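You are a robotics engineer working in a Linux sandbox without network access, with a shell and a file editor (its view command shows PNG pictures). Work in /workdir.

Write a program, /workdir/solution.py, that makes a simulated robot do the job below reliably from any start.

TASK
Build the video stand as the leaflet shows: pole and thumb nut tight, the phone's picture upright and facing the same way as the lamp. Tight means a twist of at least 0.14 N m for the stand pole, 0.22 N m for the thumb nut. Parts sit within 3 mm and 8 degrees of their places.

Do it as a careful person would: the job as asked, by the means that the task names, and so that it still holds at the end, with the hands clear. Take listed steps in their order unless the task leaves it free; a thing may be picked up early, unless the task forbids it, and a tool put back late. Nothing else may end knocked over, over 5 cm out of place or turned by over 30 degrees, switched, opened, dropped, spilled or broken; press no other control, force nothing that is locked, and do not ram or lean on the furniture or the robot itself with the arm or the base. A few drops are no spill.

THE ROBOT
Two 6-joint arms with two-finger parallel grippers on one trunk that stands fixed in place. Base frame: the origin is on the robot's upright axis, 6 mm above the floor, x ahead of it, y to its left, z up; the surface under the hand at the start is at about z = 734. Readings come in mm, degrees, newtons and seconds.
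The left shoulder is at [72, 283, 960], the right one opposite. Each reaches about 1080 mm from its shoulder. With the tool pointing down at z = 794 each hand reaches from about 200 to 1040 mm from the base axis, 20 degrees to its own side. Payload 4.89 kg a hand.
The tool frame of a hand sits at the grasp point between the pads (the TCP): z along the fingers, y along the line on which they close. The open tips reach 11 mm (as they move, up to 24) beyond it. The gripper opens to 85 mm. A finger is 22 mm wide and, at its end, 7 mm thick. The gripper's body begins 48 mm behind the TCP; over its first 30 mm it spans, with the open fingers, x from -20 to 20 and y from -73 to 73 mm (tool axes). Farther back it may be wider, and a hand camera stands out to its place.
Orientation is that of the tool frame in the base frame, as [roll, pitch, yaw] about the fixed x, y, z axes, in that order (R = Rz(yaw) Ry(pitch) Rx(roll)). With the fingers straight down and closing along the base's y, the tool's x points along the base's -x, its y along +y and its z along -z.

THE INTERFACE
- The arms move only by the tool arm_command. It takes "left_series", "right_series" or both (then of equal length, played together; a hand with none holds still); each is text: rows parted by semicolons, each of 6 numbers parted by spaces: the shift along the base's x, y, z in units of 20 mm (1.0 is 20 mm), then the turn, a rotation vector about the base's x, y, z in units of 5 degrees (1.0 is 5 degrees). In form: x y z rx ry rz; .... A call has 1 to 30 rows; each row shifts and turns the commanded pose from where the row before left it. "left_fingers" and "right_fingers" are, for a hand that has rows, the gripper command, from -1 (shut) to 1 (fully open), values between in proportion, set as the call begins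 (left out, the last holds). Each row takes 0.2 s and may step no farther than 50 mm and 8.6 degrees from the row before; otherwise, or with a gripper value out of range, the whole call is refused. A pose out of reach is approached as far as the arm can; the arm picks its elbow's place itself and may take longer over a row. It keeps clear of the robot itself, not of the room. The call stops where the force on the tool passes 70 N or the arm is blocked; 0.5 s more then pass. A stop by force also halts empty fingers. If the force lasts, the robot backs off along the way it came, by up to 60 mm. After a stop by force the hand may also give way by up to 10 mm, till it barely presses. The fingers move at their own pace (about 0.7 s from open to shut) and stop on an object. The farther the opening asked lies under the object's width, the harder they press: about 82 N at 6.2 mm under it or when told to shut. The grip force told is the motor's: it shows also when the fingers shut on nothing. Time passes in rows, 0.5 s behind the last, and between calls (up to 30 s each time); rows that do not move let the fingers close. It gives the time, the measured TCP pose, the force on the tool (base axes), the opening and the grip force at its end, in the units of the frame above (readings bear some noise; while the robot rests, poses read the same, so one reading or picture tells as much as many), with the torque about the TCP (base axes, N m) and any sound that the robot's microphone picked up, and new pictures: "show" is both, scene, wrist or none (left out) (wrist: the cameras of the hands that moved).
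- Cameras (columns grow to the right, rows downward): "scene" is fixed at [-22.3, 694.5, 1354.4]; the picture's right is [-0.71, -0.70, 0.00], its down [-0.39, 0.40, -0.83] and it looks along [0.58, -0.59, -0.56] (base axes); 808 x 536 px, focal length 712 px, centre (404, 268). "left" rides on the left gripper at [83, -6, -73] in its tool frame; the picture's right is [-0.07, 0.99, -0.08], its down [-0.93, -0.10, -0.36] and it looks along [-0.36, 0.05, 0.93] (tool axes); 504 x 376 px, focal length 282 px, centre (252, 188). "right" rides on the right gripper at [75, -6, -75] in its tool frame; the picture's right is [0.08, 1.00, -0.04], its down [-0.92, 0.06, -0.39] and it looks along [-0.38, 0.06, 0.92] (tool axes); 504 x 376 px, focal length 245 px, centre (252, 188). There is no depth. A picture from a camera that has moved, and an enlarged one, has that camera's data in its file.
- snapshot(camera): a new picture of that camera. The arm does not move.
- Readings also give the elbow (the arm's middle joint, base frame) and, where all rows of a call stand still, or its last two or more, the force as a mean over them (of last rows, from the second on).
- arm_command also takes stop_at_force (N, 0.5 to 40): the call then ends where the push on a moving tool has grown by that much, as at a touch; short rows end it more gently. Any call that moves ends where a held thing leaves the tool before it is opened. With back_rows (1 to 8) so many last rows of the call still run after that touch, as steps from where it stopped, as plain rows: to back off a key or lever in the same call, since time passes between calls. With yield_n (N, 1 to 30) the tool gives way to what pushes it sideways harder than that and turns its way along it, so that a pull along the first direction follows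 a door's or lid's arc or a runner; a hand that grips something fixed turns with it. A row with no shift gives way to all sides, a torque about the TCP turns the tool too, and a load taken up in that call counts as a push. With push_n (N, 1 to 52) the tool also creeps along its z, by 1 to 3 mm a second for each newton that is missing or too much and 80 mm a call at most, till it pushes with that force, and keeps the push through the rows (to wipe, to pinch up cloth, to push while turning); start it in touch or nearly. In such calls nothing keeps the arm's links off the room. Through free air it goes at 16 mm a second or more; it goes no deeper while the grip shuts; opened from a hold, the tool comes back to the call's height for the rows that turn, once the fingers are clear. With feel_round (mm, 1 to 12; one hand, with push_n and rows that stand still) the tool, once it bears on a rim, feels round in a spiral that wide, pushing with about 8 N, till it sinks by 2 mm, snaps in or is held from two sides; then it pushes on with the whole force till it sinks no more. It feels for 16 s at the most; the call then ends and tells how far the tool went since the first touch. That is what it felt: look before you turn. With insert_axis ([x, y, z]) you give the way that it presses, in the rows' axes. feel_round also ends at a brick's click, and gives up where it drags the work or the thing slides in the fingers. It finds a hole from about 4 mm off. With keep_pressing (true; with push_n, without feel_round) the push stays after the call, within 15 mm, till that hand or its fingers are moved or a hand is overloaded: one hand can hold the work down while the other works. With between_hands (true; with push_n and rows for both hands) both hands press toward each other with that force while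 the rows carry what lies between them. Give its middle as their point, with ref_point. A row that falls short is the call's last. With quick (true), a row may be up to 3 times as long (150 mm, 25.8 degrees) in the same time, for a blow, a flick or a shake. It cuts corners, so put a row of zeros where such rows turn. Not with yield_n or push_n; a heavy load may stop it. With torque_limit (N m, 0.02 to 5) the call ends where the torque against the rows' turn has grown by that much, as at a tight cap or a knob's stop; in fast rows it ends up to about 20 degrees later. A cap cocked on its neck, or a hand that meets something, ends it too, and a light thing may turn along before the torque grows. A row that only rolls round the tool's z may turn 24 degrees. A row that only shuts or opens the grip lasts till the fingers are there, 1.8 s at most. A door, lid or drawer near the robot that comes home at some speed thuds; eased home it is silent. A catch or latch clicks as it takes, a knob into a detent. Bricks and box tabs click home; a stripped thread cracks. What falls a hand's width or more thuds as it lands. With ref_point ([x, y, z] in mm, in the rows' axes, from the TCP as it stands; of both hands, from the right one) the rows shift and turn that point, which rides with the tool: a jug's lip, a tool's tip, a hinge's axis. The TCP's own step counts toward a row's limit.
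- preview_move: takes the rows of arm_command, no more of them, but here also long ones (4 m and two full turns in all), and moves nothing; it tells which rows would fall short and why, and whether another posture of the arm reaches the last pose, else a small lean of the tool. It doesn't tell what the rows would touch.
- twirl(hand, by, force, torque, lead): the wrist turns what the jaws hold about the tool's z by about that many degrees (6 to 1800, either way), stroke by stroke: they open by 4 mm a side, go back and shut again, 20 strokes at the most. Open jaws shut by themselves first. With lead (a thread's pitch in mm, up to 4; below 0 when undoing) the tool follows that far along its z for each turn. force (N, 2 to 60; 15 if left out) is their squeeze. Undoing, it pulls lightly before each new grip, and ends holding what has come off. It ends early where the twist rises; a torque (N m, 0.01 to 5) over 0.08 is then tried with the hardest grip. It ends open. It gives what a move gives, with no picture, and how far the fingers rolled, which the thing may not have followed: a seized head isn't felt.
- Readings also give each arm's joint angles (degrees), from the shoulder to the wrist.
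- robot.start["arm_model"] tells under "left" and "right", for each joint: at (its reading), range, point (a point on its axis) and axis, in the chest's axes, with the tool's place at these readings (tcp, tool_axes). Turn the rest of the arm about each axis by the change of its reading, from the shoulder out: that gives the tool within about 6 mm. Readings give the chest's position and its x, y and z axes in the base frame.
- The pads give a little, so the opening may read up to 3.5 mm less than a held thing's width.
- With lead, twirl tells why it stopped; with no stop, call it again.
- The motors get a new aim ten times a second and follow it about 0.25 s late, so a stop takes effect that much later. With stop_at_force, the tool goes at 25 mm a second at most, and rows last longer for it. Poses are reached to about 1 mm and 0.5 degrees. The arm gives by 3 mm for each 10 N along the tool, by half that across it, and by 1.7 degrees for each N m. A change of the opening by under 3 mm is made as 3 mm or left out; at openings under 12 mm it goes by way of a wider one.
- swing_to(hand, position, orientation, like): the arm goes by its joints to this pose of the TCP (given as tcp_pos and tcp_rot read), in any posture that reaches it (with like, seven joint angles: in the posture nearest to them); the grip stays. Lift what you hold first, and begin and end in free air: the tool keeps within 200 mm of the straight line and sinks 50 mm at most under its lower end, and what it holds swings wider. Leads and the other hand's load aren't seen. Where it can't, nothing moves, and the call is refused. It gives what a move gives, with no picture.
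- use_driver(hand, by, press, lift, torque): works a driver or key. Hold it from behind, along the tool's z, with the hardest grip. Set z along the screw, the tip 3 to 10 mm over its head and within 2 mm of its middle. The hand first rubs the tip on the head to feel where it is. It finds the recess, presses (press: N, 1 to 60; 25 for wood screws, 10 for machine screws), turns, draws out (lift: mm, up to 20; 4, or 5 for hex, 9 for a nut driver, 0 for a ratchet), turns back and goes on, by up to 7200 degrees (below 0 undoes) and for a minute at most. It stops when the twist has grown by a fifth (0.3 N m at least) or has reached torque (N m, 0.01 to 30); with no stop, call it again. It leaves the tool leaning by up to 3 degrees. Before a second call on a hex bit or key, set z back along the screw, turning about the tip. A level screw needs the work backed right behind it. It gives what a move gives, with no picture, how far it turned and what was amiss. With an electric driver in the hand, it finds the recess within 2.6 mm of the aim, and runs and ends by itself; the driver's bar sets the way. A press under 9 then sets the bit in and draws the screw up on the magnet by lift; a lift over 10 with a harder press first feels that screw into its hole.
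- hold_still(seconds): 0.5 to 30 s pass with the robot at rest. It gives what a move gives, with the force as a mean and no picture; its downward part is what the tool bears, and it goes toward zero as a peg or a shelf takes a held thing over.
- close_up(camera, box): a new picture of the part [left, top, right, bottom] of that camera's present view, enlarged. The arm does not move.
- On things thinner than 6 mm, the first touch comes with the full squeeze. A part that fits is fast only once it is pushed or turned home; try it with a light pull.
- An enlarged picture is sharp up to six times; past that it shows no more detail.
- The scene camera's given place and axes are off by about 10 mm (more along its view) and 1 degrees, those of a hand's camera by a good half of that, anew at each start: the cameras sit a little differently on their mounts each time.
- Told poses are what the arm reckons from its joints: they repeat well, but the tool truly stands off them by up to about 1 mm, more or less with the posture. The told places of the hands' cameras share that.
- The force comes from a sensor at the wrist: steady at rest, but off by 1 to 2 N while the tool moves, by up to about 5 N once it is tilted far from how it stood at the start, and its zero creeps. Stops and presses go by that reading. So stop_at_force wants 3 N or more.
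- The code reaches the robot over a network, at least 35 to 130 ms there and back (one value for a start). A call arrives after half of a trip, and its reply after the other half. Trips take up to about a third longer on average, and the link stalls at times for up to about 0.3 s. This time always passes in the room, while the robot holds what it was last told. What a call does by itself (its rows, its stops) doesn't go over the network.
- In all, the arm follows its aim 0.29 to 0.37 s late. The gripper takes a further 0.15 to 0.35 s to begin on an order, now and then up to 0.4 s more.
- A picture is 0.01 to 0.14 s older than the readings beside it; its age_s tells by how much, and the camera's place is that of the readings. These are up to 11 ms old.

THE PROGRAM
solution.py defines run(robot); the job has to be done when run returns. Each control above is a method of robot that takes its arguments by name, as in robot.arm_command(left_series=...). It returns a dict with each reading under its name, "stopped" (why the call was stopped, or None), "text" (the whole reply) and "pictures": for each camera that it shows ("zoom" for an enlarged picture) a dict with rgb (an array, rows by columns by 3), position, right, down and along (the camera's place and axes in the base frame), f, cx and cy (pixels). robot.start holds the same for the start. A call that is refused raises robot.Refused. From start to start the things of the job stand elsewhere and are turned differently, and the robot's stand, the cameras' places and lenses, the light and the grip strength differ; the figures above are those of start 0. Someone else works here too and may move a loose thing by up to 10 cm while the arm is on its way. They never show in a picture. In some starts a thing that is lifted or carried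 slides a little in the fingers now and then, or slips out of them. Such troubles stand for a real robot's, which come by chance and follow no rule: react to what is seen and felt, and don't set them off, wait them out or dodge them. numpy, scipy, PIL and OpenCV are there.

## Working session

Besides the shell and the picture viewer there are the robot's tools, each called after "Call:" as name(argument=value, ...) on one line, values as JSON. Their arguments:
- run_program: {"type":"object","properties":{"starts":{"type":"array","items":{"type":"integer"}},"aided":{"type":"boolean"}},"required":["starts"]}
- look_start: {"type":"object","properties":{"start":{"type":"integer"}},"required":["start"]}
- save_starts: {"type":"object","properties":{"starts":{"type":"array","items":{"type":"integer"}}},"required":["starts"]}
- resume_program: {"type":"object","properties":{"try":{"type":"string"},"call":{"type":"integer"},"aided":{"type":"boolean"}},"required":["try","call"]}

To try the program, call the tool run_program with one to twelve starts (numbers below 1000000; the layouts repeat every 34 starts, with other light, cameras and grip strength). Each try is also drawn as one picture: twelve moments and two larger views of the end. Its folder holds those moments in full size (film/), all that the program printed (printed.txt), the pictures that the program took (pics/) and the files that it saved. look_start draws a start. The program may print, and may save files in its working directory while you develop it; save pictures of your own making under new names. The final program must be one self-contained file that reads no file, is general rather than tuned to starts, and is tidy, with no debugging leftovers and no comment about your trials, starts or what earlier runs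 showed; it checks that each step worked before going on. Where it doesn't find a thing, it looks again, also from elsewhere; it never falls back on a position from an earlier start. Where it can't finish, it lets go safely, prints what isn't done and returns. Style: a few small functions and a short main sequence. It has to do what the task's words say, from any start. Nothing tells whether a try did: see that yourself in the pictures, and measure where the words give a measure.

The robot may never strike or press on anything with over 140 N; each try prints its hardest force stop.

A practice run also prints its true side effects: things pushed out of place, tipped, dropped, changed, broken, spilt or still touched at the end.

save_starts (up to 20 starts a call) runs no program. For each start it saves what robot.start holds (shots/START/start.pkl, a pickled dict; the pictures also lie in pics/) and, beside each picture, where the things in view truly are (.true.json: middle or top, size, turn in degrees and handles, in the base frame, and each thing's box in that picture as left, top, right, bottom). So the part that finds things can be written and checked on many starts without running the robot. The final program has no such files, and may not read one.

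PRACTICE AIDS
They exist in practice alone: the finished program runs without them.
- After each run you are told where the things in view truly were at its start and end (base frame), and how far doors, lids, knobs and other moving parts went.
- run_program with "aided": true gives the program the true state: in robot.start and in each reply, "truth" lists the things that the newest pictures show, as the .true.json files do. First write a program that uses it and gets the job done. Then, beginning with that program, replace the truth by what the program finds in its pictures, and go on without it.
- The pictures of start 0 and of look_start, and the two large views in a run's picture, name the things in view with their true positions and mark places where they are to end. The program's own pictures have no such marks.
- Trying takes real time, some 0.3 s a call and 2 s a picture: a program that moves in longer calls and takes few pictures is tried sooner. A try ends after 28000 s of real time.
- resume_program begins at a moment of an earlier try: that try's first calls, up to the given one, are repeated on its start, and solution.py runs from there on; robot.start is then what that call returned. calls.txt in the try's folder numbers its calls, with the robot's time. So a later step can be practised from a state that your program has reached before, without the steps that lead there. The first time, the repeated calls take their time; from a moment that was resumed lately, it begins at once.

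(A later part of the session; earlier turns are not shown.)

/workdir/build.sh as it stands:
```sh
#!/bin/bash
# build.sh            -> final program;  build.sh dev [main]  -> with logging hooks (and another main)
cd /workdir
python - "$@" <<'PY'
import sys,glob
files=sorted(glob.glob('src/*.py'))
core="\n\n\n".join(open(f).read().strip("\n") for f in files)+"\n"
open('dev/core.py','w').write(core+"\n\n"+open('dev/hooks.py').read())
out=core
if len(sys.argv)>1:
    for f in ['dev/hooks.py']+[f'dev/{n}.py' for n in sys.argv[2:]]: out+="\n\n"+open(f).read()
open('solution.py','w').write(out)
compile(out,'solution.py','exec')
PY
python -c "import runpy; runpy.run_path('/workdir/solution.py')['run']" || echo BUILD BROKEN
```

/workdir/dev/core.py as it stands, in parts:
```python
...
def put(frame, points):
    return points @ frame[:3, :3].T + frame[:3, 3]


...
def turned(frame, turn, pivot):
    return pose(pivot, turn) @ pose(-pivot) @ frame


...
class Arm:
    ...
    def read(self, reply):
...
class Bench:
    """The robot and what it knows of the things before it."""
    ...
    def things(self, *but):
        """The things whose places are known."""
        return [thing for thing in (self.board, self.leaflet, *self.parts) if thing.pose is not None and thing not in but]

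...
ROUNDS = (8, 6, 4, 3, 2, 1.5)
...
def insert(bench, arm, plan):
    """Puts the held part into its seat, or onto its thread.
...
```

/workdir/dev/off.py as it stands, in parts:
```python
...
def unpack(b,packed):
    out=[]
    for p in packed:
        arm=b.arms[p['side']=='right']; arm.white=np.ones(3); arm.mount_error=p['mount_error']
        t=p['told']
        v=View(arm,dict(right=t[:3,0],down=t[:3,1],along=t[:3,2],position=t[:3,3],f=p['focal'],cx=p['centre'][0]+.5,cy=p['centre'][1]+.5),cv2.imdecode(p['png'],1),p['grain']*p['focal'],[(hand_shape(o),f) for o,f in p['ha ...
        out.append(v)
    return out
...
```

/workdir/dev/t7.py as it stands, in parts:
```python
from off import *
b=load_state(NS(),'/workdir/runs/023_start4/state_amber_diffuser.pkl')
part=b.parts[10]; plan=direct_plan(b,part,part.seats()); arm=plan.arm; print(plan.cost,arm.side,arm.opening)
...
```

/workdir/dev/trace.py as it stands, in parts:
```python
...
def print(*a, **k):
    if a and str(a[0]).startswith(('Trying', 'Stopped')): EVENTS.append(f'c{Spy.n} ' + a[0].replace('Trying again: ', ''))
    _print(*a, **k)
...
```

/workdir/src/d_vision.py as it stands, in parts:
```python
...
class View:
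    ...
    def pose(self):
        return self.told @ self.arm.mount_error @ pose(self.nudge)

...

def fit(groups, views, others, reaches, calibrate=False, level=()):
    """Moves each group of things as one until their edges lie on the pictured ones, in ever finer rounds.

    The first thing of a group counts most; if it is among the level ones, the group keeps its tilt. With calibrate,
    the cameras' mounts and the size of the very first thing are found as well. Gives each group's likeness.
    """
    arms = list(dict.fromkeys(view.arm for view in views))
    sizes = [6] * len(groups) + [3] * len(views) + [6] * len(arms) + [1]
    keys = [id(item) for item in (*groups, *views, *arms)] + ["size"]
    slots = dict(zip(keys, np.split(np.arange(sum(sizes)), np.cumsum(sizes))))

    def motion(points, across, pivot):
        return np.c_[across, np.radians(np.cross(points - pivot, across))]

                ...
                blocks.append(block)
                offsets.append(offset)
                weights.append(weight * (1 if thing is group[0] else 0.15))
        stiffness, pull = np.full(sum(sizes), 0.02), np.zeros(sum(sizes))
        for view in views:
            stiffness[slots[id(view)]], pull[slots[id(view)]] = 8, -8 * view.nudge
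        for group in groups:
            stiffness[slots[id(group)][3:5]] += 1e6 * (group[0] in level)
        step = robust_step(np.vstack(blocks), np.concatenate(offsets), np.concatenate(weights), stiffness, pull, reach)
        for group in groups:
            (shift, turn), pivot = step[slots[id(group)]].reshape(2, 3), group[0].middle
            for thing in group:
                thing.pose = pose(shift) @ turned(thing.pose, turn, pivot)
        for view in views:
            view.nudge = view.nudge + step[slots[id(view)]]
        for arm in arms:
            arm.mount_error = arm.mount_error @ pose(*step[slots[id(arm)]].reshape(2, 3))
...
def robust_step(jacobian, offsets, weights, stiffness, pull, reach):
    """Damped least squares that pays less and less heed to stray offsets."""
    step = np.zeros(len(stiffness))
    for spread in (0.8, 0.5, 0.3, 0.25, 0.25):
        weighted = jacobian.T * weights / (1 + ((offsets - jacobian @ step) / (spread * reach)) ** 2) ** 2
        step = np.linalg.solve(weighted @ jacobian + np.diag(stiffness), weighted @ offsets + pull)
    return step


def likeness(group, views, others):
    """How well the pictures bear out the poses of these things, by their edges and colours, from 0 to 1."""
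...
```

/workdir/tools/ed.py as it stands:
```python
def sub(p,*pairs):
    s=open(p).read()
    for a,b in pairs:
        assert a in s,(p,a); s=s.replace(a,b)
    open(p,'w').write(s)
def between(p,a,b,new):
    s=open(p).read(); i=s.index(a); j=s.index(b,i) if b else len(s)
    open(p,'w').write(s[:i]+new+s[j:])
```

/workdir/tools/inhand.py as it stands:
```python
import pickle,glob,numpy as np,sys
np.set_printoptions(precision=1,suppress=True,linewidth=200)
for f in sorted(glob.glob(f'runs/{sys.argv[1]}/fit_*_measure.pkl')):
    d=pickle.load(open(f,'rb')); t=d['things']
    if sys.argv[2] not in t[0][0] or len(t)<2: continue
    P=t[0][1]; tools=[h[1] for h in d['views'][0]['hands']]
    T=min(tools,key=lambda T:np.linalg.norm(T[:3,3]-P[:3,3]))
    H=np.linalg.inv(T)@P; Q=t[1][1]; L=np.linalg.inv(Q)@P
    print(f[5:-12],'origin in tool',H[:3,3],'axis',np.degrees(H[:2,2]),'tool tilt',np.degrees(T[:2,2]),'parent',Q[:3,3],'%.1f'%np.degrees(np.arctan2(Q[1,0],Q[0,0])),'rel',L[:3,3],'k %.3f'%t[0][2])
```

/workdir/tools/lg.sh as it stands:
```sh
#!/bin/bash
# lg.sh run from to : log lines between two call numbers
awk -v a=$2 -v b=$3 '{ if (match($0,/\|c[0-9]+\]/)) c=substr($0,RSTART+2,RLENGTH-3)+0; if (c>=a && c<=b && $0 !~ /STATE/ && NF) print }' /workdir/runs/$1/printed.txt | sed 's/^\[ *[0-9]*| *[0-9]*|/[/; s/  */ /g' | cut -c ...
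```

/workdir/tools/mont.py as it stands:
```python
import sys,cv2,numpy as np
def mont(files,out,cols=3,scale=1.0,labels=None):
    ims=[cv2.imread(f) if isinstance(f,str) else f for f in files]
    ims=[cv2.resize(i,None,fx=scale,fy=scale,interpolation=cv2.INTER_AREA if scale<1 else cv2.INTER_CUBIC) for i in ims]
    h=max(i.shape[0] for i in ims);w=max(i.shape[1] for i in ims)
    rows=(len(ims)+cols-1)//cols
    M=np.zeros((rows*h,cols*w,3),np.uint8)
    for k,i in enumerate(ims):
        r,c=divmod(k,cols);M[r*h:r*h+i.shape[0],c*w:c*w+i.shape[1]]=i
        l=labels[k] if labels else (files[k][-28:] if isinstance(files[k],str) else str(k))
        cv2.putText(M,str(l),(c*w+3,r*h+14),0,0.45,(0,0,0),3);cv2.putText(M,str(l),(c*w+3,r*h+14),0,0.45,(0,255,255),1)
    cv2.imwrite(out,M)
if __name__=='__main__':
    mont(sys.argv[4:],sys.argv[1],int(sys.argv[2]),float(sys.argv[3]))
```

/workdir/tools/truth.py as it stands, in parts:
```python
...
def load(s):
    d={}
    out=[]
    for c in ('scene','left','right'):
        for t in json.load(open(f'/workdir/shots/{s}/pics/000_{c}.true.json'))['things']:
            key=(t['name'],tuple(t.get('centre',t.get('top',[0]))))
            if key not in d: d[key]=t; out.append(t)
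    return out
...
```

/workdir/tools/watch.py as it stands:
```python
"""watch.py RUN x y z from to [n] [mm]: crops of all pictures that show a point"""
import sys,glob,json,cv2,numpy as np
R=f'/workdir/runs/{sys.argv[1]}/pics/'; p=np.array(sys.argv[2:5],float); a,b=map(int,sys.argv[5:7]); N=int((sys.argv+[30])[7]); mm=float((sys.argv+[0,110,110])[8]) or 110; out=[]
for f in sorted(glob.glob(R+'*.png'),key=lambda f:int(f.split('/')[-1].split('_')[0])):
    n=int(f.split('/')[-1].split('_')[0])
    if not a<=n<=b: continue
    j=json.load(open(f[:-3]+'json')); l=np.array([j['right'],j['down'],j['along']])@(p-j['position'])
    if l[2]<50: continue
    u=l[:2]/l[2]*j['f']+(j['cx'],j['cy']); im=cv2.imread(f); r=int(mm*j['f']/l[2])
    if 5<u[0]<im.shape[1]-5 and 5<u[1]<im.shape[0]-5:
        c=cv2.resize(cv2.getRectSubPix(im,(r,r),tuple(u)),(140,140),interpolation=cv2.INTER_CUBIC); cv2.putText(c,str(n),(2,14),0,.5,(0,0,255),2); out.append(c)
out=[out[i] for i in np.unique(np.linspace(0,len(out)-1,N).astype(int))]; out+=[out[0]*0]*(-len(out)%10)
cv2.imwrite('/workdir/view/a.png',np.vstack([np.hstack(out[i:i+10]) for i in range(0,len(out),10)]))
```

```bash
cd /workdir && cat dev/off.py; sed -n 41,170p src/d_vision.py
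```

```text
import os; os.environ["OFFLINE"]="1"
import sys,glob; sys.path[:0]=['/workdir/dev','/workdir/tools']
import core
from core import *
from mont import mont
from types import SimpleNamespace as NS
def unpack(b,packed):
    out=[]
    for p in packed:
        arm=b.arms[p['side']=='right']; arm.white=np.ones(3); arm.mount_error=p['mount_error']
        t=p['told']
        v=View(arm,dict(right=t[:3,0],down=t[:3,1],along=t[:3,2],position=t[:3,3],f=p['focal'],cx=p['centre'][0]+.5,cy=p['centre'][1]+.5),cv2.imdecode(p['png'],1),p['grain']*p['focal'],[(hand_shape(o),f) for o,f in p['hands']])
        out.append(v)
    return out
def survey_of(s):
    f=sorted(glob.glob(f'/workdir/runs/*_start{s}/survey.pkl'))[-1]
    d=pickle.load(open(f,'rb')); b=Bench(NS(start=d['start'])); b.board.pose,b.board.size=d['board']
    return b,unpack(b,d['views']),d['truth']
def calibrated(s):
    b,views,truth=survey_of(s); calibrate(b,views); return b,views,truth
HAVE=sorted({int(f.split('start')[1].split('/')[0]) for f in glob.glob('/workdir/runs/01[1-9]_*/survey.pkl')+glob.glob('/workdir/runs/0[2-9]?_*/survey.pkl')+glob.glob('/workdir/runs/[1-9]??_*/survey.pkl')})
def crops(b,views,p,n=5,r=40,zoom=3):
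    out=[]
    for v in sorted([v for v in views if v.shows(p[None],[])[0]],key=lambda v:norm(v.eye-p)/v.focal)[:n]:
        im=overlay(v,b.things(),b.things(),zoom); u=v.project(p)*zoom
        out.append(cv2.getRectSubPix(im,(2*r*zoom,2*r*zoom),(float(u[0]),float(u[1]))))
    return out+[np.zeros((8,8,3),np.uint8)]*(n-len(out))
class View:
    """A hand camera's picture, with the camera's place and both hands as they stood."""

    def __init__(self, arm, picture, image, distance, hands):
        self.arm, self.hands = arm, hands
        self.told, self.focal = camera_pose(picture), picture["f"]
        self.centre = np.array([picture["cx"], picture["cy"]]) - 0.5
        self.image = np.ascontiguousarray((image / arm.white).clip(0, 255).round(), np.uint8)
        self.grain = distance / self.focal      # mm for each pixel
        self.nudge = np.zeros(3)                # what is left of the camera's error in this one picture
        self.blurred = lru_cache(maxsize=2)(partial(cv2.GaussianBlur, self.image, (0, 0)))

    @property
    def pose(self):
        return self.told @ self.arm.mount_error @ pose(self.nudge)

    @property
    def eye(self):
        return self.pose[:3, 3]

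    def project(self, points):
        local = put(inv(self.pose), points)
        return local[..., :2] / np.maximum(local[..., 2:], 1) * self.focal + self.centre

    def frames(self, pixels):
        return ((pixels > 2) & (pixels < np.array(self.image.shape[1::-1]) - 3)).all(-1)

    def shows(self, points, others):
        """Whether the points are in the picture and not behind a hand or one of the other things."""
        bodies = self.hands + [(thing.shape, thing.frame) for thing in others]
        return self.frames(self.project(points)) & in_sight(points, self.eye, bodies)

    @cached_property
    def clear(self):
        """The pixels that the hands leave free."""
        rows, columns = np.mgrid[4:self.image.shape[0]:8, 4:self.image.shape[1]:8]
        rays = np.c_[(np.c_[columns.ravel(), rows.ravel()] - self.centre) / self.focal, np.ones(rows.size)]
        free = self.shows(put(self.pose, rays * self.grain * self.focal), []).reshape(rows.shape)
        return cv2.resize(cv2.erode(free.astype(np.uint8), np.ones((3, 3))), self.image.shape[1::-1]) > 0

    @cached_property
    def colours(self):
        """For each of the parts' colours, how well each pixel has it, from -100 to 100."""
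        hue, saturation, value = cv2.split(cv2.cvtColor(self.blurred(0.8) + np.float32(4), cv2.COLOR_RGB2HSV))
        value = value / np.percentile(value[::4, ::4], 85)

        def tint(middle, spread, least):
            off = np.abs((hue - middle + 180) % 360 - 180)
            return ramp(off, spread + 4, spread) * ramp(saturation, least - 0.06, least + 0.04) * ramp(value, 0.08, 0.16)
        tints = [tint(220, 20, 0.45), tint(-3, 19, 0.5), tint(44, 21, 0.4), tint(155, 40, 0.25)]
        plain = 1 - np.max(tints, axis=0)
        beige = tint(45, 35, 0.11) * ramp(value, 0.3, 0.45) * plain
        return np.stack([*map(graded, (ramp(value, 0.68, 0.48) * plain, ramp(value, 0.35, 0.55) * plain, beige, *tints))])

    @cached_property
    def evidence(self):
        """The colour maps and, after them, a map for each direction of how near an edge is; 0 where a hand is."""
        image = self.blurred(max(0.8, 0.5 / self.grain))
        slope_x, slope_y = (cv2.Sobel(image, cv2.CV_32F, *order, scale=0.25) for order in ((1, 0), (0, 1)))
        scale, width = max(1, 0.6 / self.grain) / (image.mean(2) + 40), 2 * round(1.5 / self.grain) + 1
        maps = list(self.colours)
        for angle in np.arange(DIRECTIONS) * np.pi / DIRECTIONS:
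            slope = cv2.addWeighted(slope_x, np.cos(angle), slope_y, np.sin(angle), 0)
            power = np.einsum("ijk,ijk->ij", slope, slope)
            aligned = power / (np.einsum("ijk,ijk->ij", slope_x, slope_x) + np.einsum("ijk,ijk->ij", slope_y, slope_y) + 1)
            strength = aligned ** 3 * power / (power + (0.2 / scale) ** 2)
            maps.append(graded(cv2.blur(cv2.dilate(strength, np.ones((width, width))), (width, width))))
        return np.stack(maps) * self.clear

    def sample(self, layers, pixels):
        columns, rows = np.moveaxis(pixels.round().astype(int), -1, 0)
        _, height, width = self.evidence.shape
        return self.evidence[layers, rows.clip(0, height - 1), columns.clip(0, width - 1)] * self.frames(pixels)

    def unexplained(self, colour, points, others):
        """Whether each point shows the colour where none of the other things would give it."""
        known = np.zeros(self.image.shape[:2], np.uint8)
        for thing in filter(self.covers, others):
            for own, hull in zip(thing.shape.colours, thing.shape.hulls):
                if own in (colour, ANY):
                    corners = self.project(put(thing.frame, hull.points)).clip(-1e4, 1e4).round().astype(np.int32)
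                    cv2.fillConvexPoly(known, cv2.convexHull(corners), 1)
        pixels = self.project(points)
        known = ndimage.map_coordinates(cv2.dilate(known, np.ones((7, 7))), pixels.T[::-1], order=0)
        return (self.sample(colour, pixels) > 0) & (known == 0)

    def agreement(self, thing, places, origin):
        """A quick score for the thing, shifted from the origin to each of the places."""
        eye, shifts = put(inv(thing.frame), self.eye), (self.project(places) - self.project(origin))[:, None]
        (edges, across, _), (skin, colours) = thing.shape.seen_edges(eye, 110), thing.shape.seen_skin(eye, 70)
        pixels = self.project(put(thing.frame, edges))
        right, down = (self.project(put(thing.frame, edges + across)) - pixels).T
        directions = ANY + np.round(np.arctan2(down, right) / np.pi * DIRECTIONS).astype(int) % DIRECTIONS
        return sum(self.sample(layers, at + shifts).sum(1) / max(1, len(layers))
                   for layers, at in [(directions, pixels), (colours, self.project(put(thing.frame, skin)))])

    def has(self, colours, pixels):
        """How well each pixel has its colour, from 0 to 1."""
        columns, rows = np.moveaxis(pixels.round().astype(int), -1, 0)
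        _, height, width = self.colours.shape
        return self.colours[colours % ANY, rows.clip(0, height - 1), columns.clip(0, width - 1)] / 200 + 0.5

    def nearest_edges(self, points, across, colours, reach):
        """For points on a model's edges: how far off the pictured edge is, and how much it counts."""
        reach = max(reach, 3 * self.grain)
        steps, stride = np.linspace(-reach, reach, 25), reach / 12 / self.grain
        pixels = self.project(points[:, None] + across[:, None] * steps[:, None]).astype(np.float32)
        profile = cv2.remap(self.blurred(max(0.7, round(0.6 * stride, 1))), pixels, None, cv2.INTER_CUBIC,
                            borderMode=cv2.BORDER_REPLICATE).astype(float)
        slope = norm(profile[:, 2:] - profile[:, :-2], axis=2) / min(1, stride)
        before, here, after = slope[:, :-2], slope[:, 1:-1], slope[:, 2:]
        contrast = (here / (profile[:, 2:-2].mean(2) + 40)) ** 2
        weights = ((here >= before) & (here > after)) * contrast / (contrast + 0.06)
        weights *= np.exp(-(1.5 * steps[2:-2] / reach) ** 2)
        aside = unit(pixels[:, -1:] - pixels[:, :1]) * (2 + stride)
        within, beyond = (self.has(colours[:, None], pixels[:, 2:-2] + way * aside) for way in (-1, 1))
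        weights *= np.where(colours[:, None] == ANY, 0.7, (0.1 + 0.9 * within) * (1 - 0.7 * beyond * (colours[:, None] != PALE)))
        best = np.arange(len(points)), weights.argmax(1)
        between = np.clip(0.5 * (before - after)[best] / ((before - 2 * here + after)[best] - 1e-6), -1, 1)
        return steps[best[1] + 2] + between * reach / 12, weights[best]

    def outline(self, thing, others, reach):
        """The thing's edge points that show here and the way across each, with what nearest_edges tells about them."""
        points, across, colours = thing.shape.seen_edges(put(inv(thing.frame), self.eye), 700)
        points, across = put(thing.frame, points), across @ thing.pose[:3, :3].T
        shown = self.shows(points, [other for other in others if other.name != thing.name])
        if not shown.any():
            return np.zeros((0, 3)), np.zeros((0, 3)), np.zeros(0), np.zeros(0)
        return (points[shown], across[shown], *self.nearest_edges(points[shown], across[shown], colours[shown], reach))
```

```bash
cd /workdir && cp -r src /tmp/src_026 && cat > /tmp/e.py <<'E'
import sys; sys.path.insert(0,'/workdir/tools')
from ed import *
sub('src/d_vision.py',
('def fit(groups, views, others, reaches, calibrate=False, level=()):','def fit(groups, views, others, reaches, calibrate=False, level=(), locked=0 * Z):'),
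('''    The first thing of a group counts most; if it is among the level ones, the group keeps its tilt. With calibrate,
    the cameras' mounts and the size of the very first thing are found as well. Gives each group's likeness.
''','''    The first thing of a group counts most; if it is among the level ones, the group keeps its tilt. The first group
    doesn't turn about the locked axis. With calibrate, the cameras' mounts and the size of the very first thing are
    found as well. Gives each group's likeness.
'''),
('''        step = robust_step(np.vstack(blocks)''','''        stiffness = np.diag(stiffness)
        stiffness[3:6, 3:6] += 1e6 * np.outer(locked, locked)
        step = robust_step(np.vstack(blocks)'''),
('weighted @ jacobian + np.diag(stiffness)','weighted @ jacobian + stiffness'))
E
python /tmp/e.py && ./build.sh dev trace && cat > dev/t5.py <<'E'
from off import *
import re
files=sorted(glob.glob('/workdir/runs/02[0-6]_start*/fit_*_measure.pkl'))
for f in files[int(sys.argv[1])::2]:
    d=pickle.load(open(f,'rb')); t=d['things']
    if len(t)<2 or not any(w in t[0][0] for w in sys.argv[2:]): continue
    run=f.rsplit('/',1)[0]; c=int(f[-16:-12]); txt=open(run+'/printed.txt').read()
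    m=[(float(b),e) for a,b,e in re.findall(r'c(\d+)\]\s+lowered (-?[\d.]+) d (\[.*?\])',txt) if c<int(a)<c+9]
    st=pickle.load(open(sorted(glob.glob(run+'/state_*.pkl'))[0],'rb')); b=Bench(NS(start=st['start']))
    by={x.name:x for x in (b.board,b.leaflet,*b.parts)}
    for n,p,s in d['others']+t: by[n].pose,by[n].size=p,s
    views=unpack(b,d['views']); part=by[t[0][0]]; group=[by[x[0]] for x in t[1:]]
    T=min([h[1] for h in views[0].hands],key=lambda T:norm(T[:3,3]-part.middle))
    old=put(inv(group[0].pose),part.pose[:3,3]); oldy=put(inv(T),part.pose[:3,3])
    n=np.cross(T[:3,1],part.pose[:3,2]); dev=np.degrees(T[:3,1]@part.pose[:3,2])
    if norm(n)<.5: continue
    part.pose=turned(part.pose,n*dev,part.middle)
    sc=fit([[part],group],views,b.things(),ROUNDS[2:]+(1,1),level=group,locked=n)
    new=put(inv(group[0].pose),part.pose[:3,3])
    print(run[14:],c,part.name[-6:],'dev %.1f'%dev,'change(tool)',(T[:3,:3].T@group[0].pose[:3,:3]@(new-old))[:2],'y %.1f>%.1f'%(oldy[1],put(inv(T),part.pose[:3,3])[1]),'%.2f'%sc[0],m and m[0][0])
E
cd dev; (python t5.py 0 cradle riser > /tmp/o0 & python t5.py 1 cradle riser > /tmp/o1; wait); sort /tmp/o0 /tmp/o1 | sed 's/  */ /g'
```

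```text
020_start16 364 riser dev -0.4 change(tool) [ 0. -0.1] y 0.2>0.1 0.60 0.2
020_start16 396 riser dev -1.1 change(tool) [ 0. -0.1] y 0.7>0.6 0.56 0.4
020_start16 444 cradle dev 1.0 change(tool) [-0.1 0.5] y -0.2>0.3 0.57 -0.1
020_start3 371 riser dev 1.5 change(tool) [0.1 0.8] y -0.5>0.3 0.65 -0.0
020_start3 402 riser dev 0.9 change(tool) [-0. 0.5] y -0.0>0.4 0.57 0.3
020_start3 432 cradle dev -0.9 change(tool) [ 0. -0.4] y 0.7>0.3 0.60 8.6
020_start3 444 cradle dev -0.1 change(tool) [ 0. -0.1] y 0.4>0.4 0.60 0.2
023_start0 402 riser dev 0.1 change(tool) [-0. 0.] y -0.4>-0.3 0.63 0.3
023_start0 432 riser dev 1.6 change(tool) [0.8 1. ] y -0.9>0.2 0.43 8.2
023_start0 444 riser dev 0.5 change(tool) [0.2 0.3] y -0.5>-0.2 0.49 9.0
023_start0 456 riser dev 0.6 change(tool) [0.2 0.4] y -0.7>-0.4 0.46 0.2
023_start0 499 cradle dev -0.8 change(tool) [-0.1 -0.4] y 0.2>-0.2 0.53 -0.3
023_start2 529 riser dev -0.2 change(tool) [ 0. -0.] y -0.6>-0.6 0.53 8.4
023_start2 541 riser dev -0.2 change(tool) [ 0. -0.] y -0.3>-0.3 0.55 0.3
023_start2 573 riser dev 0.8 change(tool) [0. 0.1] y -0.3>-0.2 0.58 8.4
023_start2 585 riser dev 0.6 change(tool) [0.1 0.3] y -0.6>-0.3 0.57 -0.1
023_start2 617 cradle dev -1.1 change(tool) [ 0.1 -0.5] y 0.2>-0.4 0.61 0.1
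023_start4 427 riser dev -1.1 change(tool) [ 0.1 -0.5] y 0.5>-0.0 0.57 0.3
023_start4 465 riser dev -0.5 change(tool) [ 0.1 -0.3] y 0.1>-0.2 0.63 0.1
023_start4 497 cradle dev -0.8 change(tool) [-0. -0.4] y 0.7>0.3 0.52 0.1
023_start8 405 riser dev -0.1 change(tool) [ 0. -0.] y -0.0>-0.1 0.56 1.0
023_start8 509 riser dev 0.2 change(tool) [-0. 0.] y 0.2>0.2 0.58 0.0
023_start8 538 cradle dev -0.3 change(tool) [ 0.2 -0.2] y 0.2>0.1 0.51 0.4
023_start9 612 riser dev -1.1 change(tool) [ 0. -0.3] y 0.5>0.2 0.68 -0.2
023_start9 644 riser dev 0.4 change(tool) [-0. 0.2] y -0.6>-0.5 0.64 0.1
026_start0 403 riser dev -0.8 change(tool) [ 0.1 -0.3] y 0.5>0.2 0.63 0.1
026_start0 437 riser dev 0.6 change(tool) [0.1 0.4] y -0.8>-0.5 0.55 0.1
026_start0 468 cradle dev -3.0 change(tool) [ 0. -1.6] y 1.5>-0.1 0.59 8.8
026_start0 478 cradle dev -1.4 change(tool) [-0. -0.7] y 0.6>-0.2 0.59 -0.1
026_start21 378 riser dev -0.6 change(tool) [ 0.1 -0.2] y 0.9>0.7 0.65 0.8
026_start21 412 riser dev 0.2 change(tool) [0.1 0.1] y 1.1>1.2 0.60 8.7
026_start21 424 riser dev -0.2 change(tool) [ 0. -0.1] y 0.1>0.0 0.57 0.4
026_start21 473 cradle dev -1.0 change(tool) [ 0.1 -0.5] y 0.5>-0.0 0.62 0.7
026_start33 319 riser dev -0.1 change(tool) [ 0. -0.1] y 0.4>0.3 0.58 0.4
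026_start33 353 riser dev 0.4 change(tool) [0. 0.2] y -0.1>0.1 0.62 -0.2
026_start33 385 cradle dev -3.6 change(tool) [-0.5 -1.9] y 2.1>0.2 0.61 10.4
026_start33 397 cradle dev -4.0 change(tool) [-0.5 -2.1] y 2.0>-0.1 0.60 10.0
026_start33 409 cradle dev -4.2 change(tool) [-0.7 -2.3] y 2.3>-0.0 0.60 12.6
026_start33 419 cradle dev -4.0 change(tool) [-0.5 -2.2] y 2.0>-0.2 0.61 10.4
026_start33 428 cradle dev -4.1 change(tool) [-0.6 -2.2] y 2.4>0.2 0.61 10.8
026_start33 440 cradle dev -3.9 change(tool) [-0.6 -2.1] y 2.4>0.3 0.61 11.8
026_start33 488 cradle dev -2.9 change(tool) [-0.5 -1.5] y 1.8>0.2 0.61 10.3
026_start33 500 cradle dev -3.3 change(tool) [-0.6 -1.8] y 1.7>-0.1 0.61 10.8
026_start33 512 cradle dev -3.4 change(tool) [-0.5 -1.8] y 2.2>0.3 0.61 10.6
026_start33 524 cradle dev -3.5 change(tool) [-0.6 -1.9] y 2.1>0.2 0.61 10.8
026_start33 536 cradle dev -3.5 change(tool) [-0.5 -1.9] y 1.9>0.0 0.60 1.1
026_start9 323 riser dev 1.5 change(tool) [-0.1 0.6] y -0.8>-0.1 0.68 0.4
026_start9 354 riser dev -1.9 change(tool) [ 0.1 -1.2] y 0.7>-0.4 0.66 -0.1
026_start9 388 cradle dev 0.1 change(tool) [0. 0.1] y 0.3>0.4 0.72 0.1
```

```bash
cd /workdir && python tools/inhand.py 023_start2 riser; tools/lg.sh 023_start2 525 592 200 | grep "lowered\|sits"; python tools/inhand.py 026_start21 "phone's riser";  tools/lg.sh 026_start21 410 433 200 | grep "lowered\|sits"; python tools/inhand.py 023_start0 "phone's riser";  tools/lg.sh 023_start0 430 466 200 | grep "lowered\|sits"; python tools/inhand.py 026_start21 "bar";  tools/lg.sh 026_start21 163 268 200 | grep "lowered\|sits"
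```

```text
023_start2/fit_0529 origin in tool [17.9 -0.6 39.7] axis [-40.6  -0.2] tool tilt [ 13.8 -38.1] parent [503.6   8.9 818.2] -159.9 rel [-101.     0.4   25.5] k 0.963
023_start2/fit_0541 origin in tool [18.1 -0.3 39.6] axis [-40.5  -0.2] tool tilt [ 13.8 -38.4] parent [503.7   9.1 818.1] -160.0 rel [-101.2   -0.3   25.8] k 0.963
023_start2/fit_0573 origin in tool [-1.3 -0.3 45.9] axis [0.6 0.8] tool tilt [-0.4  0.6] parent [503.6   9.1 818.1] -159.7 rel [100.4   0.4  26.6] k 0.963
023_start2/fit_0585 origin in tool [-1.4 -0.6 46.2] axis [0.8 0.6] tool tilt [-1.   0.4] parent [503.5   9.1 818.3] -159.7 rel [101.3  -0.6  25.4] k 0.963
[c534] lowered 8.4 d [ 0.4 -0.3 8.5] F [-1.8, -0.3, -1.8] M [-0.09, -0.06, 0.18] open 19.0 30.5
[c546] lowered 0.3 d [-0.2 0.5 0.2] F [-0.7, 0.1, 0.1] M [-0.08, -0.07, 0.17] open 19.0 30.2
[c550] fit sits lamp's riser 0.50 moved [-0.1 -0.2 -0.2] [ 0.6 0.1 -0.1] cross bar 0.64 moved [-0.3 -0.1 0.1] [ 0. -0. -0.1]
[c578] lowered 8.4 d [ 0.1 -0. 8.4] F [1.5, -1.4, -0.4] M [0.07, -0.13, -0.01] open 19.0 31.5
[c590] lowered -0.1 d [ 0.1 -0.3 -0.1] F [-0.1, -0.2, 0.8] M [0.04, -0.13, -0.01] open 19.0 30.7
026_start21/fit_0412 origin in tool [-0.6  1.1 47.9] axis [-0.1  0.2] tool tilt [-0.1 -0.2] parent [513.5  40.5 835.5] -133.4 rel [103.6  -2.9  37.1] k 0.987
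026_start21/fit_0424 origin in tool [-0.4  0.1 48.1] axis [-0.5 -0.2] tool tilt [0.  0.3] parent [513.5  40.5 835.6] -133.0 rel [103.9   0.4  38.1] k 0.987
[c417] lowered 8.7 d [0.2 0.8 8.7] F [0.7, 0.1, 0.0] M [0.01, 0.18, 0.0] open 19.6 68.1
[c429] lowered 0.4 d [ 0. -0.2 0.4] F [1.0, -0.1, 1.4] M [0.0, 0.13, 0.02] open 19.6 68.4
[c433] fit sits microphone's riser 0.67 moved [-0.2 0.2 -0.2] [-0. 0.2 -1. ] cross bar 0.46 moved [ 0. -0.2 -0. ] [-0. -0. -0.1]
023_start0/fit_0432 origin in tool [ 0.5 -0.9 47.2] axis [-0.4  1.6] tool tilt [-0.1 -0.3] parent [535.3 111.9 822.1] -74.0 rel [103.9   1.4  25.7] k 0.977
023_start0/fit_0444 origin in tool [ 0.5 -0.5 47.2] axis [-0.4  0.5] tool tilt [-0.5  1.8] parent [534.7 111.5 822. ] -73.7 rel [101.1  -0.6  25.8] k 0.977
023_start0/fit_0456 origin in tool [ 0.8 -0.7 47.1] axis [-0.6  0.6] tool tilt [0.4 0.5] parent [534.7 111.5 822. ] -73.8 rel [102.5  -0.8  25.1] k 0.977
[c437] lowered 8.2 d [ 0.4 -0.4 8.2] F [1.6, -1.6, -1.2] M [-0.14, -0.13, 0.0] open 19.6 81.6
[c449] lowered 9.0 d [0.9 0.1 9. ] F [-0.4, 0.0, -0.6] M [0.0, -0.08, 0.01] open 19.6 81.5
[c460] lowered 0.2 d [-0.2 -0.3 0.2] F [-0.8, 0.2, 0.8] M [-0.05, -0.1, -0.01] open 19.6 81.3
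[c464] fit sits microphone's riser 0.59 moved [-0.6 -0.4 -0.3] [-0.5 0.7 1.5] cross bar 0.56 moved [ 0.8 -0.1 -2.2] [-0. -0. 0.8]
026_start21/fit_0247 origin in tool [-25.1  -0.1  26.2] axis [-0.1 -0.4] tool tilt [ 0.2 -0.1] parent [513.   40.5 777.3] 0.9 rel [ -1.4   0.3 104.9] k 0.987
026_start21/fit_0259 origin in tool [-25.1   0.1  26.2] axis [-0.  -0.5] tool tilt [ 0.2 -0.2] parent [512.9  40.5 777.1] 2.1 rel [ -0.2   0.9 106.3] k 0.987
[c163] fit sits stand pole 0.32 moved [ 0.1 -0. -0. ] [-0. -0.1 -1.1] stand foot 0.87 moved [0.1 0. 0. ] [ 0. -0. -0.8]
[c252] lowered 21.7 d [-0.1 -0.6 21.6] F [0.4, 0.4, 0.9] M [0.0, 0.09, 0.03] open 31.6 67.1
[c264] lowered 0.8 d [-0.6 0.1 0.7] F [1.0, 0.3, 1.2] M [-0.06, 0.12, -0.01] open 31.6 67.7
[c268] fit sits cross bar 0.57 moved [ 0. 0.1 -0.1] [ 0.2 0.2 -0.1] stand pole 0.50 moved [-0. -0. 0.3] [-0. -0. -2.8]
```

```bash
cd /workdir && tools/lg.sh 026_start33 647 760 170 | grep -v "fit <lam" | head -24; python - <<'E'
import json,glob,re
for f in sorted(glob.glob('shots/*/pics/*scene.true.json'),key=lambda f:int(f.split('/')[1])):
    d=json.load(open(f)); d=d if isinstance(d,list) else d.get('things',d)
    for t in d:
        if 'diffuser' in t['name']: print(f.split('/')[1],t['centre'],t.get('tilt'),end=' | ')
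print(); print(t)
E
```

```text
[c647] fit sits microphone 0.58 moved [ 0.3 -0.1 0. ] [-0.2 -0.1 0.3] microphone holder 0.42 moved [ 0.1 -0. -0. ] [ 0. 0. -0.]
The microphone is in its place.
[c647] ===== amber diffuser
[c654] sight amber diffuser 2 views LOST
[c654] sweep [ 30 130 -70]
[c700] sight amber diffuser 2 views [-0.5 0.6 0.1 0. 0. ]
[c700] hand_over amber diffuser
[c700] grasp amber diffuser right cost 5.4 w 61.9 lean 15/52 err [-0.5 0.6 0.1 0. 0. ]
[c704] fit grasp amber diffuser 0.63 moved [-0.2 -0.2 0.4] [0. 0. 0.]
[c710] held d [-0.1 0.1 -0.4] F [-1.6, 0.3, 0.1] M [-0.02, -0.23, 0.0] open 61.9 30.1
[c718] fit measure amber diffuser 0.68 moved [ 0. 0.2 -0.1] [0.3 0. 0.1]
[c718] grasp amber diffuser left cost 4.3 w 3.0 lean 52/0 err [ -0.8 0.5 -0.1 0. -76.2]
[c721] fit grasp amber diffuser 0.78 moved [1. 0.1 0.4] [ 0. -0. 0.1]
[c727] held d [-0.6 -0.1 0.7] F [0.8, -2.7, -0.1] M [0.2, -0.04, -0.03] open 2.9 33.0
[c736] fit measure amber diffuser 0.71 moved [ 0. -0. 0.1] [ 0. 0. -0.1] video lamp 0.42 moved [ 0.3 -0.4 -1.1] [-0. -0. -0.]
[c742] lowered 0.1 d [0.1 0.2 0.1] F [-0.1, -0.5, 1.6] M [0.05, -0.03, 0.0] open 2.9 32.7
[c746] fit sits amber diffuser 0.57 moved [-0.6 0.3 0. ] [-0. 0.3 -0.3] video lamp 0.43 moved [0.1 0.3 0.4] [-0. 0. 0.]
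The amber diffuser is in its place.
[c746] ===== lamp battery
[c752] sight lamp battery 2 views [ 0.9 1.3 -0. 0. -0. ]
[c753] grasp lamp battery right cost 1.0 w 12.0 lean 0/0 err [ 0.9 1.3 -0. 0. -0. ]
[c757] fit grasp lamp battery 0.38 moved [-0.2 0. -0.3] [ 0. -0. -0.7]
0 [396.0, -77.0, 774.0] 3 | 1 [340.0, -155.0, 774.0] 3 | 2 [376.0, -155.0, 771.0] 3 | 3 [557.0, -277.0, 783.0] 3 | 4 [430.0, -86.0, 789.0] 3 | 5 [449.0, -166.0, 786.0] 3 | 6 [521.0, -201.0, 777.0] 3 | 7 [438.0, -99.0, 773.0] 3 | 8 [327.0, -207.0, 773.0] 3 | 9 [499.0, -176.0, 784.0] 0 | 10 [349.0, -189.0, 778.0] 3 | 11 [575.0, -180.0, 769.0] 3 | 12 [446.0, -101.0, 783.0] 3 | 13 [428.0, -160.0, 781.0] 3 | 14 [534.0, -133.0, 778.0] 3 | 15 [531.0, -178.0, 785.0] 3 | 16 [340.0, -110.0, 786.0] 4 | 17 [411.0, -88.0, 772.0] 3 | 18 [333.0, -156.0, 778.0] 3 | 19 [472.0, -163.0, 781.0] 3 | 20 [424.0, -78.0, 774.0] 3 | 21 [345.0, -124.0, 788.0] 3 | 22 [448.0, -86.0, 787.0] 3 | 23 [392.0, -195.0, 773.0] 3 | 24 [439.0, -130.0, 774.0] 3 | 25 [380.0, -20.0, 777.0] 3 | 26 [478.0, -107.0, 772.0] 3 | 27 [309.0, -231.0, 770.0] 3 | 28 [511.0, -279.0, 785.0] 3 | 29 [490.0, -218.0, 776.0] 3 | 30 [376.0, -242.0, 770.0] 5 | 31 [387.0, -295.0, 786.0] 3 | 33 [518.0, -118.0, 782.0] 6 | 34 [396.0, -77.0, 774.0] 3 | 35 [340.0, -155.0, 774.0] 3 | 68 [396.0, -77.0, 774.0] 3 | 69 [340.0, -155.0, 774.0] 3 | 102 [396.0, -77.0, 774.0] 3 | 103 [340.0, -155.0, 774.0] 3 | 
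{'name': 'beige work board', 'centre': [483.0, -27.0, 748.0], 'size': [634.0, 288.0, 25.0], 'yaw': -105.0, 'tilt': 0, 'foot_top_z': [736.0, 761.0], 'box': [183, 217, 651, 488]}
```

```bash
cd /workdir && cat > /tmp/a.py <<'E'
import sys; sys.path.insert(0,'/workdir/dev')
from off import *
for run in ['026_start33','020_start16']:
  for tag in 'survey','amber_diffuser':
    try: d=pickle.load(open(f'runs/{run}/state_{tag}.pkl','rb'))
    except Exception as e: print(e); continue
    B=d['things'][0][0]; P=d['things'][12][0]
    print(run,tag,P[:3,3],P[:3,2],'in board',put(inv(B),P[:3,3])/d['things'][0][1])
  for f in sorted(glob.glob(f'runs/{run}/fit_*_grasp.pkl')):
    d=pickle.load(open(f,'rb')); t=d['things'][0]
    if 'diff' in t[0]: print(f,t[1][:3,3],t[1][:3,2],put(inv(B),t[1][:3,3]))
E
python /tmp/a.py; python tools/watch.py 026_start33 518 -118 775 0 700 12 150
```

```text
026_start33 survey [ 520.1 -118.2  753.8] [-0.1  0.   1. ] in board [170.5 -97.6  12.8]
026_start33 amber_diffuser [ 520.1 -118.2  753.8] [-0.1  0.   1. ] in board [170.5 -97.6  12.8]
runs/026_start33/fit_0704_grasp.pkl [ 474.8 -117.3  767.5] [ 1. -0. -0.] [ 171.8 -142.8   26.6]
runs/026_start33/fit_0721_grasp.pkl [ 501.1  -21.8 1041.8] [0.  0.8 0.6] [  75.  -121.5  300.8]
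020_start16 survey [ 341.2 -110.5  758.2] [-0.1  0.   1. ] in board [170.7 -94.9  12.6]
020_start16 amber_diffuser [ 341.2 -110.5  758.2] [-0.1  0.   1. ] in board [170.7 -94.9  12.6]
runs/020_start16/fit_0602_grasp.pkl [319.5 -84.1 759.1] [ 0.1 -1.   0.1] [ 141.5 -113.5   13.5]
runs/020_start16/fit_0673_grasp.pkl [ 343.4 -109.1  781.6] [-0.9 -0.1 -0.4] [168.8 -92.2  35.9]
runs/020_start16/fit_0688_grasp.pkl [ 498.   -21.8 1042.1] [0.  0.8 0.6] [ 97.5  70.2 296.7]
```

View /workdir/view/a.png

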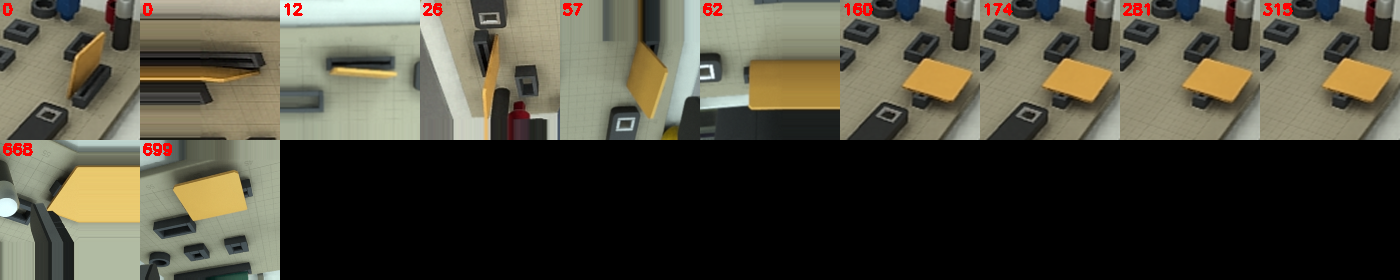

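```bash
cd /workdir && sed -n 1,97p src/a_geometry.py; grep -h "held" runs/026_start{0,21,33,9}/printed.txt | awk '$(NF)<5' | sed 's/  */ /g'
```

```text
"""Builds the live video stand in the order of its leaflet.

The hand cameras find each part by matching a model of it to their pictures. Grips and paths are chosen for their
clearance, a part is measured again in the hand above its seat, and every step is checked by camera or by force.
Lengths are in mm, angles in degrees and forces in N; a pose is a 4 x 4 matrix, in the base frame unless said.
"""
from contextlib import suppress
from dataclasses import dataclass, replace
from functools import cached_property, lru_cache, partial
from itertools import islice, pairwise, product

import cv2
import numpy as np
from numpy.linalg import inv, norm
from scipy import ndimage
from scipy.spatial import ConvexHull, KDTree
from scipy.spatial.distance import cdist
from scipy.spatial.transform import Rotation


class Setback(Exception):
    """A step did not go as planned."""


# ---------------------------------------------------------------- geometry

X, Y, Z = np.eye(3)


def pose(shift=(0, 0, 0), turn=(0, 0, 0)):
    matrix = np.eye(4)
    matrix[:3, :3] = cv2.Rodrigues(np.radians(turn))[0]
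    matrix[:3, 3] = shift
    return matrix


def put(frame, points):
    return points @ frame[:3, :3].T + frame[:3, 3]


def unit(vectors):
    return vectors / (norm(vectors, axis=-1, keepdims=True) + 1e-12)


def turn_between(start, end):
    """The rotation vector that turns one pose into the other."""
    return Rotation.from_matrix(end[:3, :3] @ start[:3, :3].T).as_rotvec(degrees=True)


def angle_between(a, b):
    return np.degrees(np.arccos(np.clip(unit(a) @ unit(b), -1, 1)))


def alike(a, b, distance, angle):
    return norm(a[:3, 3] - b[:3, 3]) < distance and norm(turn_between(a, b)) < angle


def heading(frame):
    return np.degrees(np.arctan2(frame[1, 0], frame[0, 0]))


def turned(frame, turn, pivot):
    return pose(pivot, turn) @ pose(-pivot) @ frame


def line(start, end, step=45):
    """Poses on the straight way to the end, each within one row of the one before."""
    shift, turn = end[:3, 3] - start[:3, 3], turn_between(start, end)
    count = int(max(norm(shift) / step, norm(turn) / 8)) + 1
    return [pose(shift * t) @ turned(start, turn * t, start[:3, 3]) for t in np.arange(1, count + 1) / count]


def in_rows(stations):
    """A path through the stations in as few rows as the arm takes."""
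    kept = [stations[0]]
    for here, after in pairwise(stations[1:]):
        if len(line(kept[-1], after)) > 2:
            kept.append(here)
    return [tool for a, b in pairwise(kept + stations[-1:]) for tool in line(a, b)]


def best_first(scored):
    return sorted(scored, key=lambda item: -item[0])


def first_of(results):
    return next(filter(None, results), None)


def extent(points):
    return norm(np.ptp(points, axis=0))


def thinned(items, most):
    return items if len(items) <= most else items[np.linspace(0, len(items) - 1, most).astype(int)]


[ 1568| 207|c685] held d [-0.2 0.4 -0. ] F [-0.8, -0.2, 0.2] M [0.02, -0.11, 0.02] open 27.9 0.4
[ 1775| 214|c720] held d [0.3 0.6 0. ] F [-0.2, 0.3, 0.8] M [-0.06, -0.04, 0.02] open 27.9 0.4
[ 1487| 171|c655] held d [ 0.1 -0.4 -0.4] F [0.3, 0.2, 0.3] M [-0.05, 0.03, 0.0] open 28.3 0.2
[ 1637| 178|c691] held d [ 0.2 0.2 -0.2] F [0.5, 0.0, 0.7] M [0.01, 0.06, -0.01] open 28.3 1.0
[ 1822| 214|c888] held d [ 0. -0.5 0.3] F [0.1, 0.9, 1.1] M [-0.1, 0.06, -0.06] open 29.2 0.1
[ 1405| 178|c609] held d [ 0.2 -0.2 1. ] F [-0.4, 0.7, 0.4] M [-0.09, -0.08, 0.0] open 27.5 0.0
```

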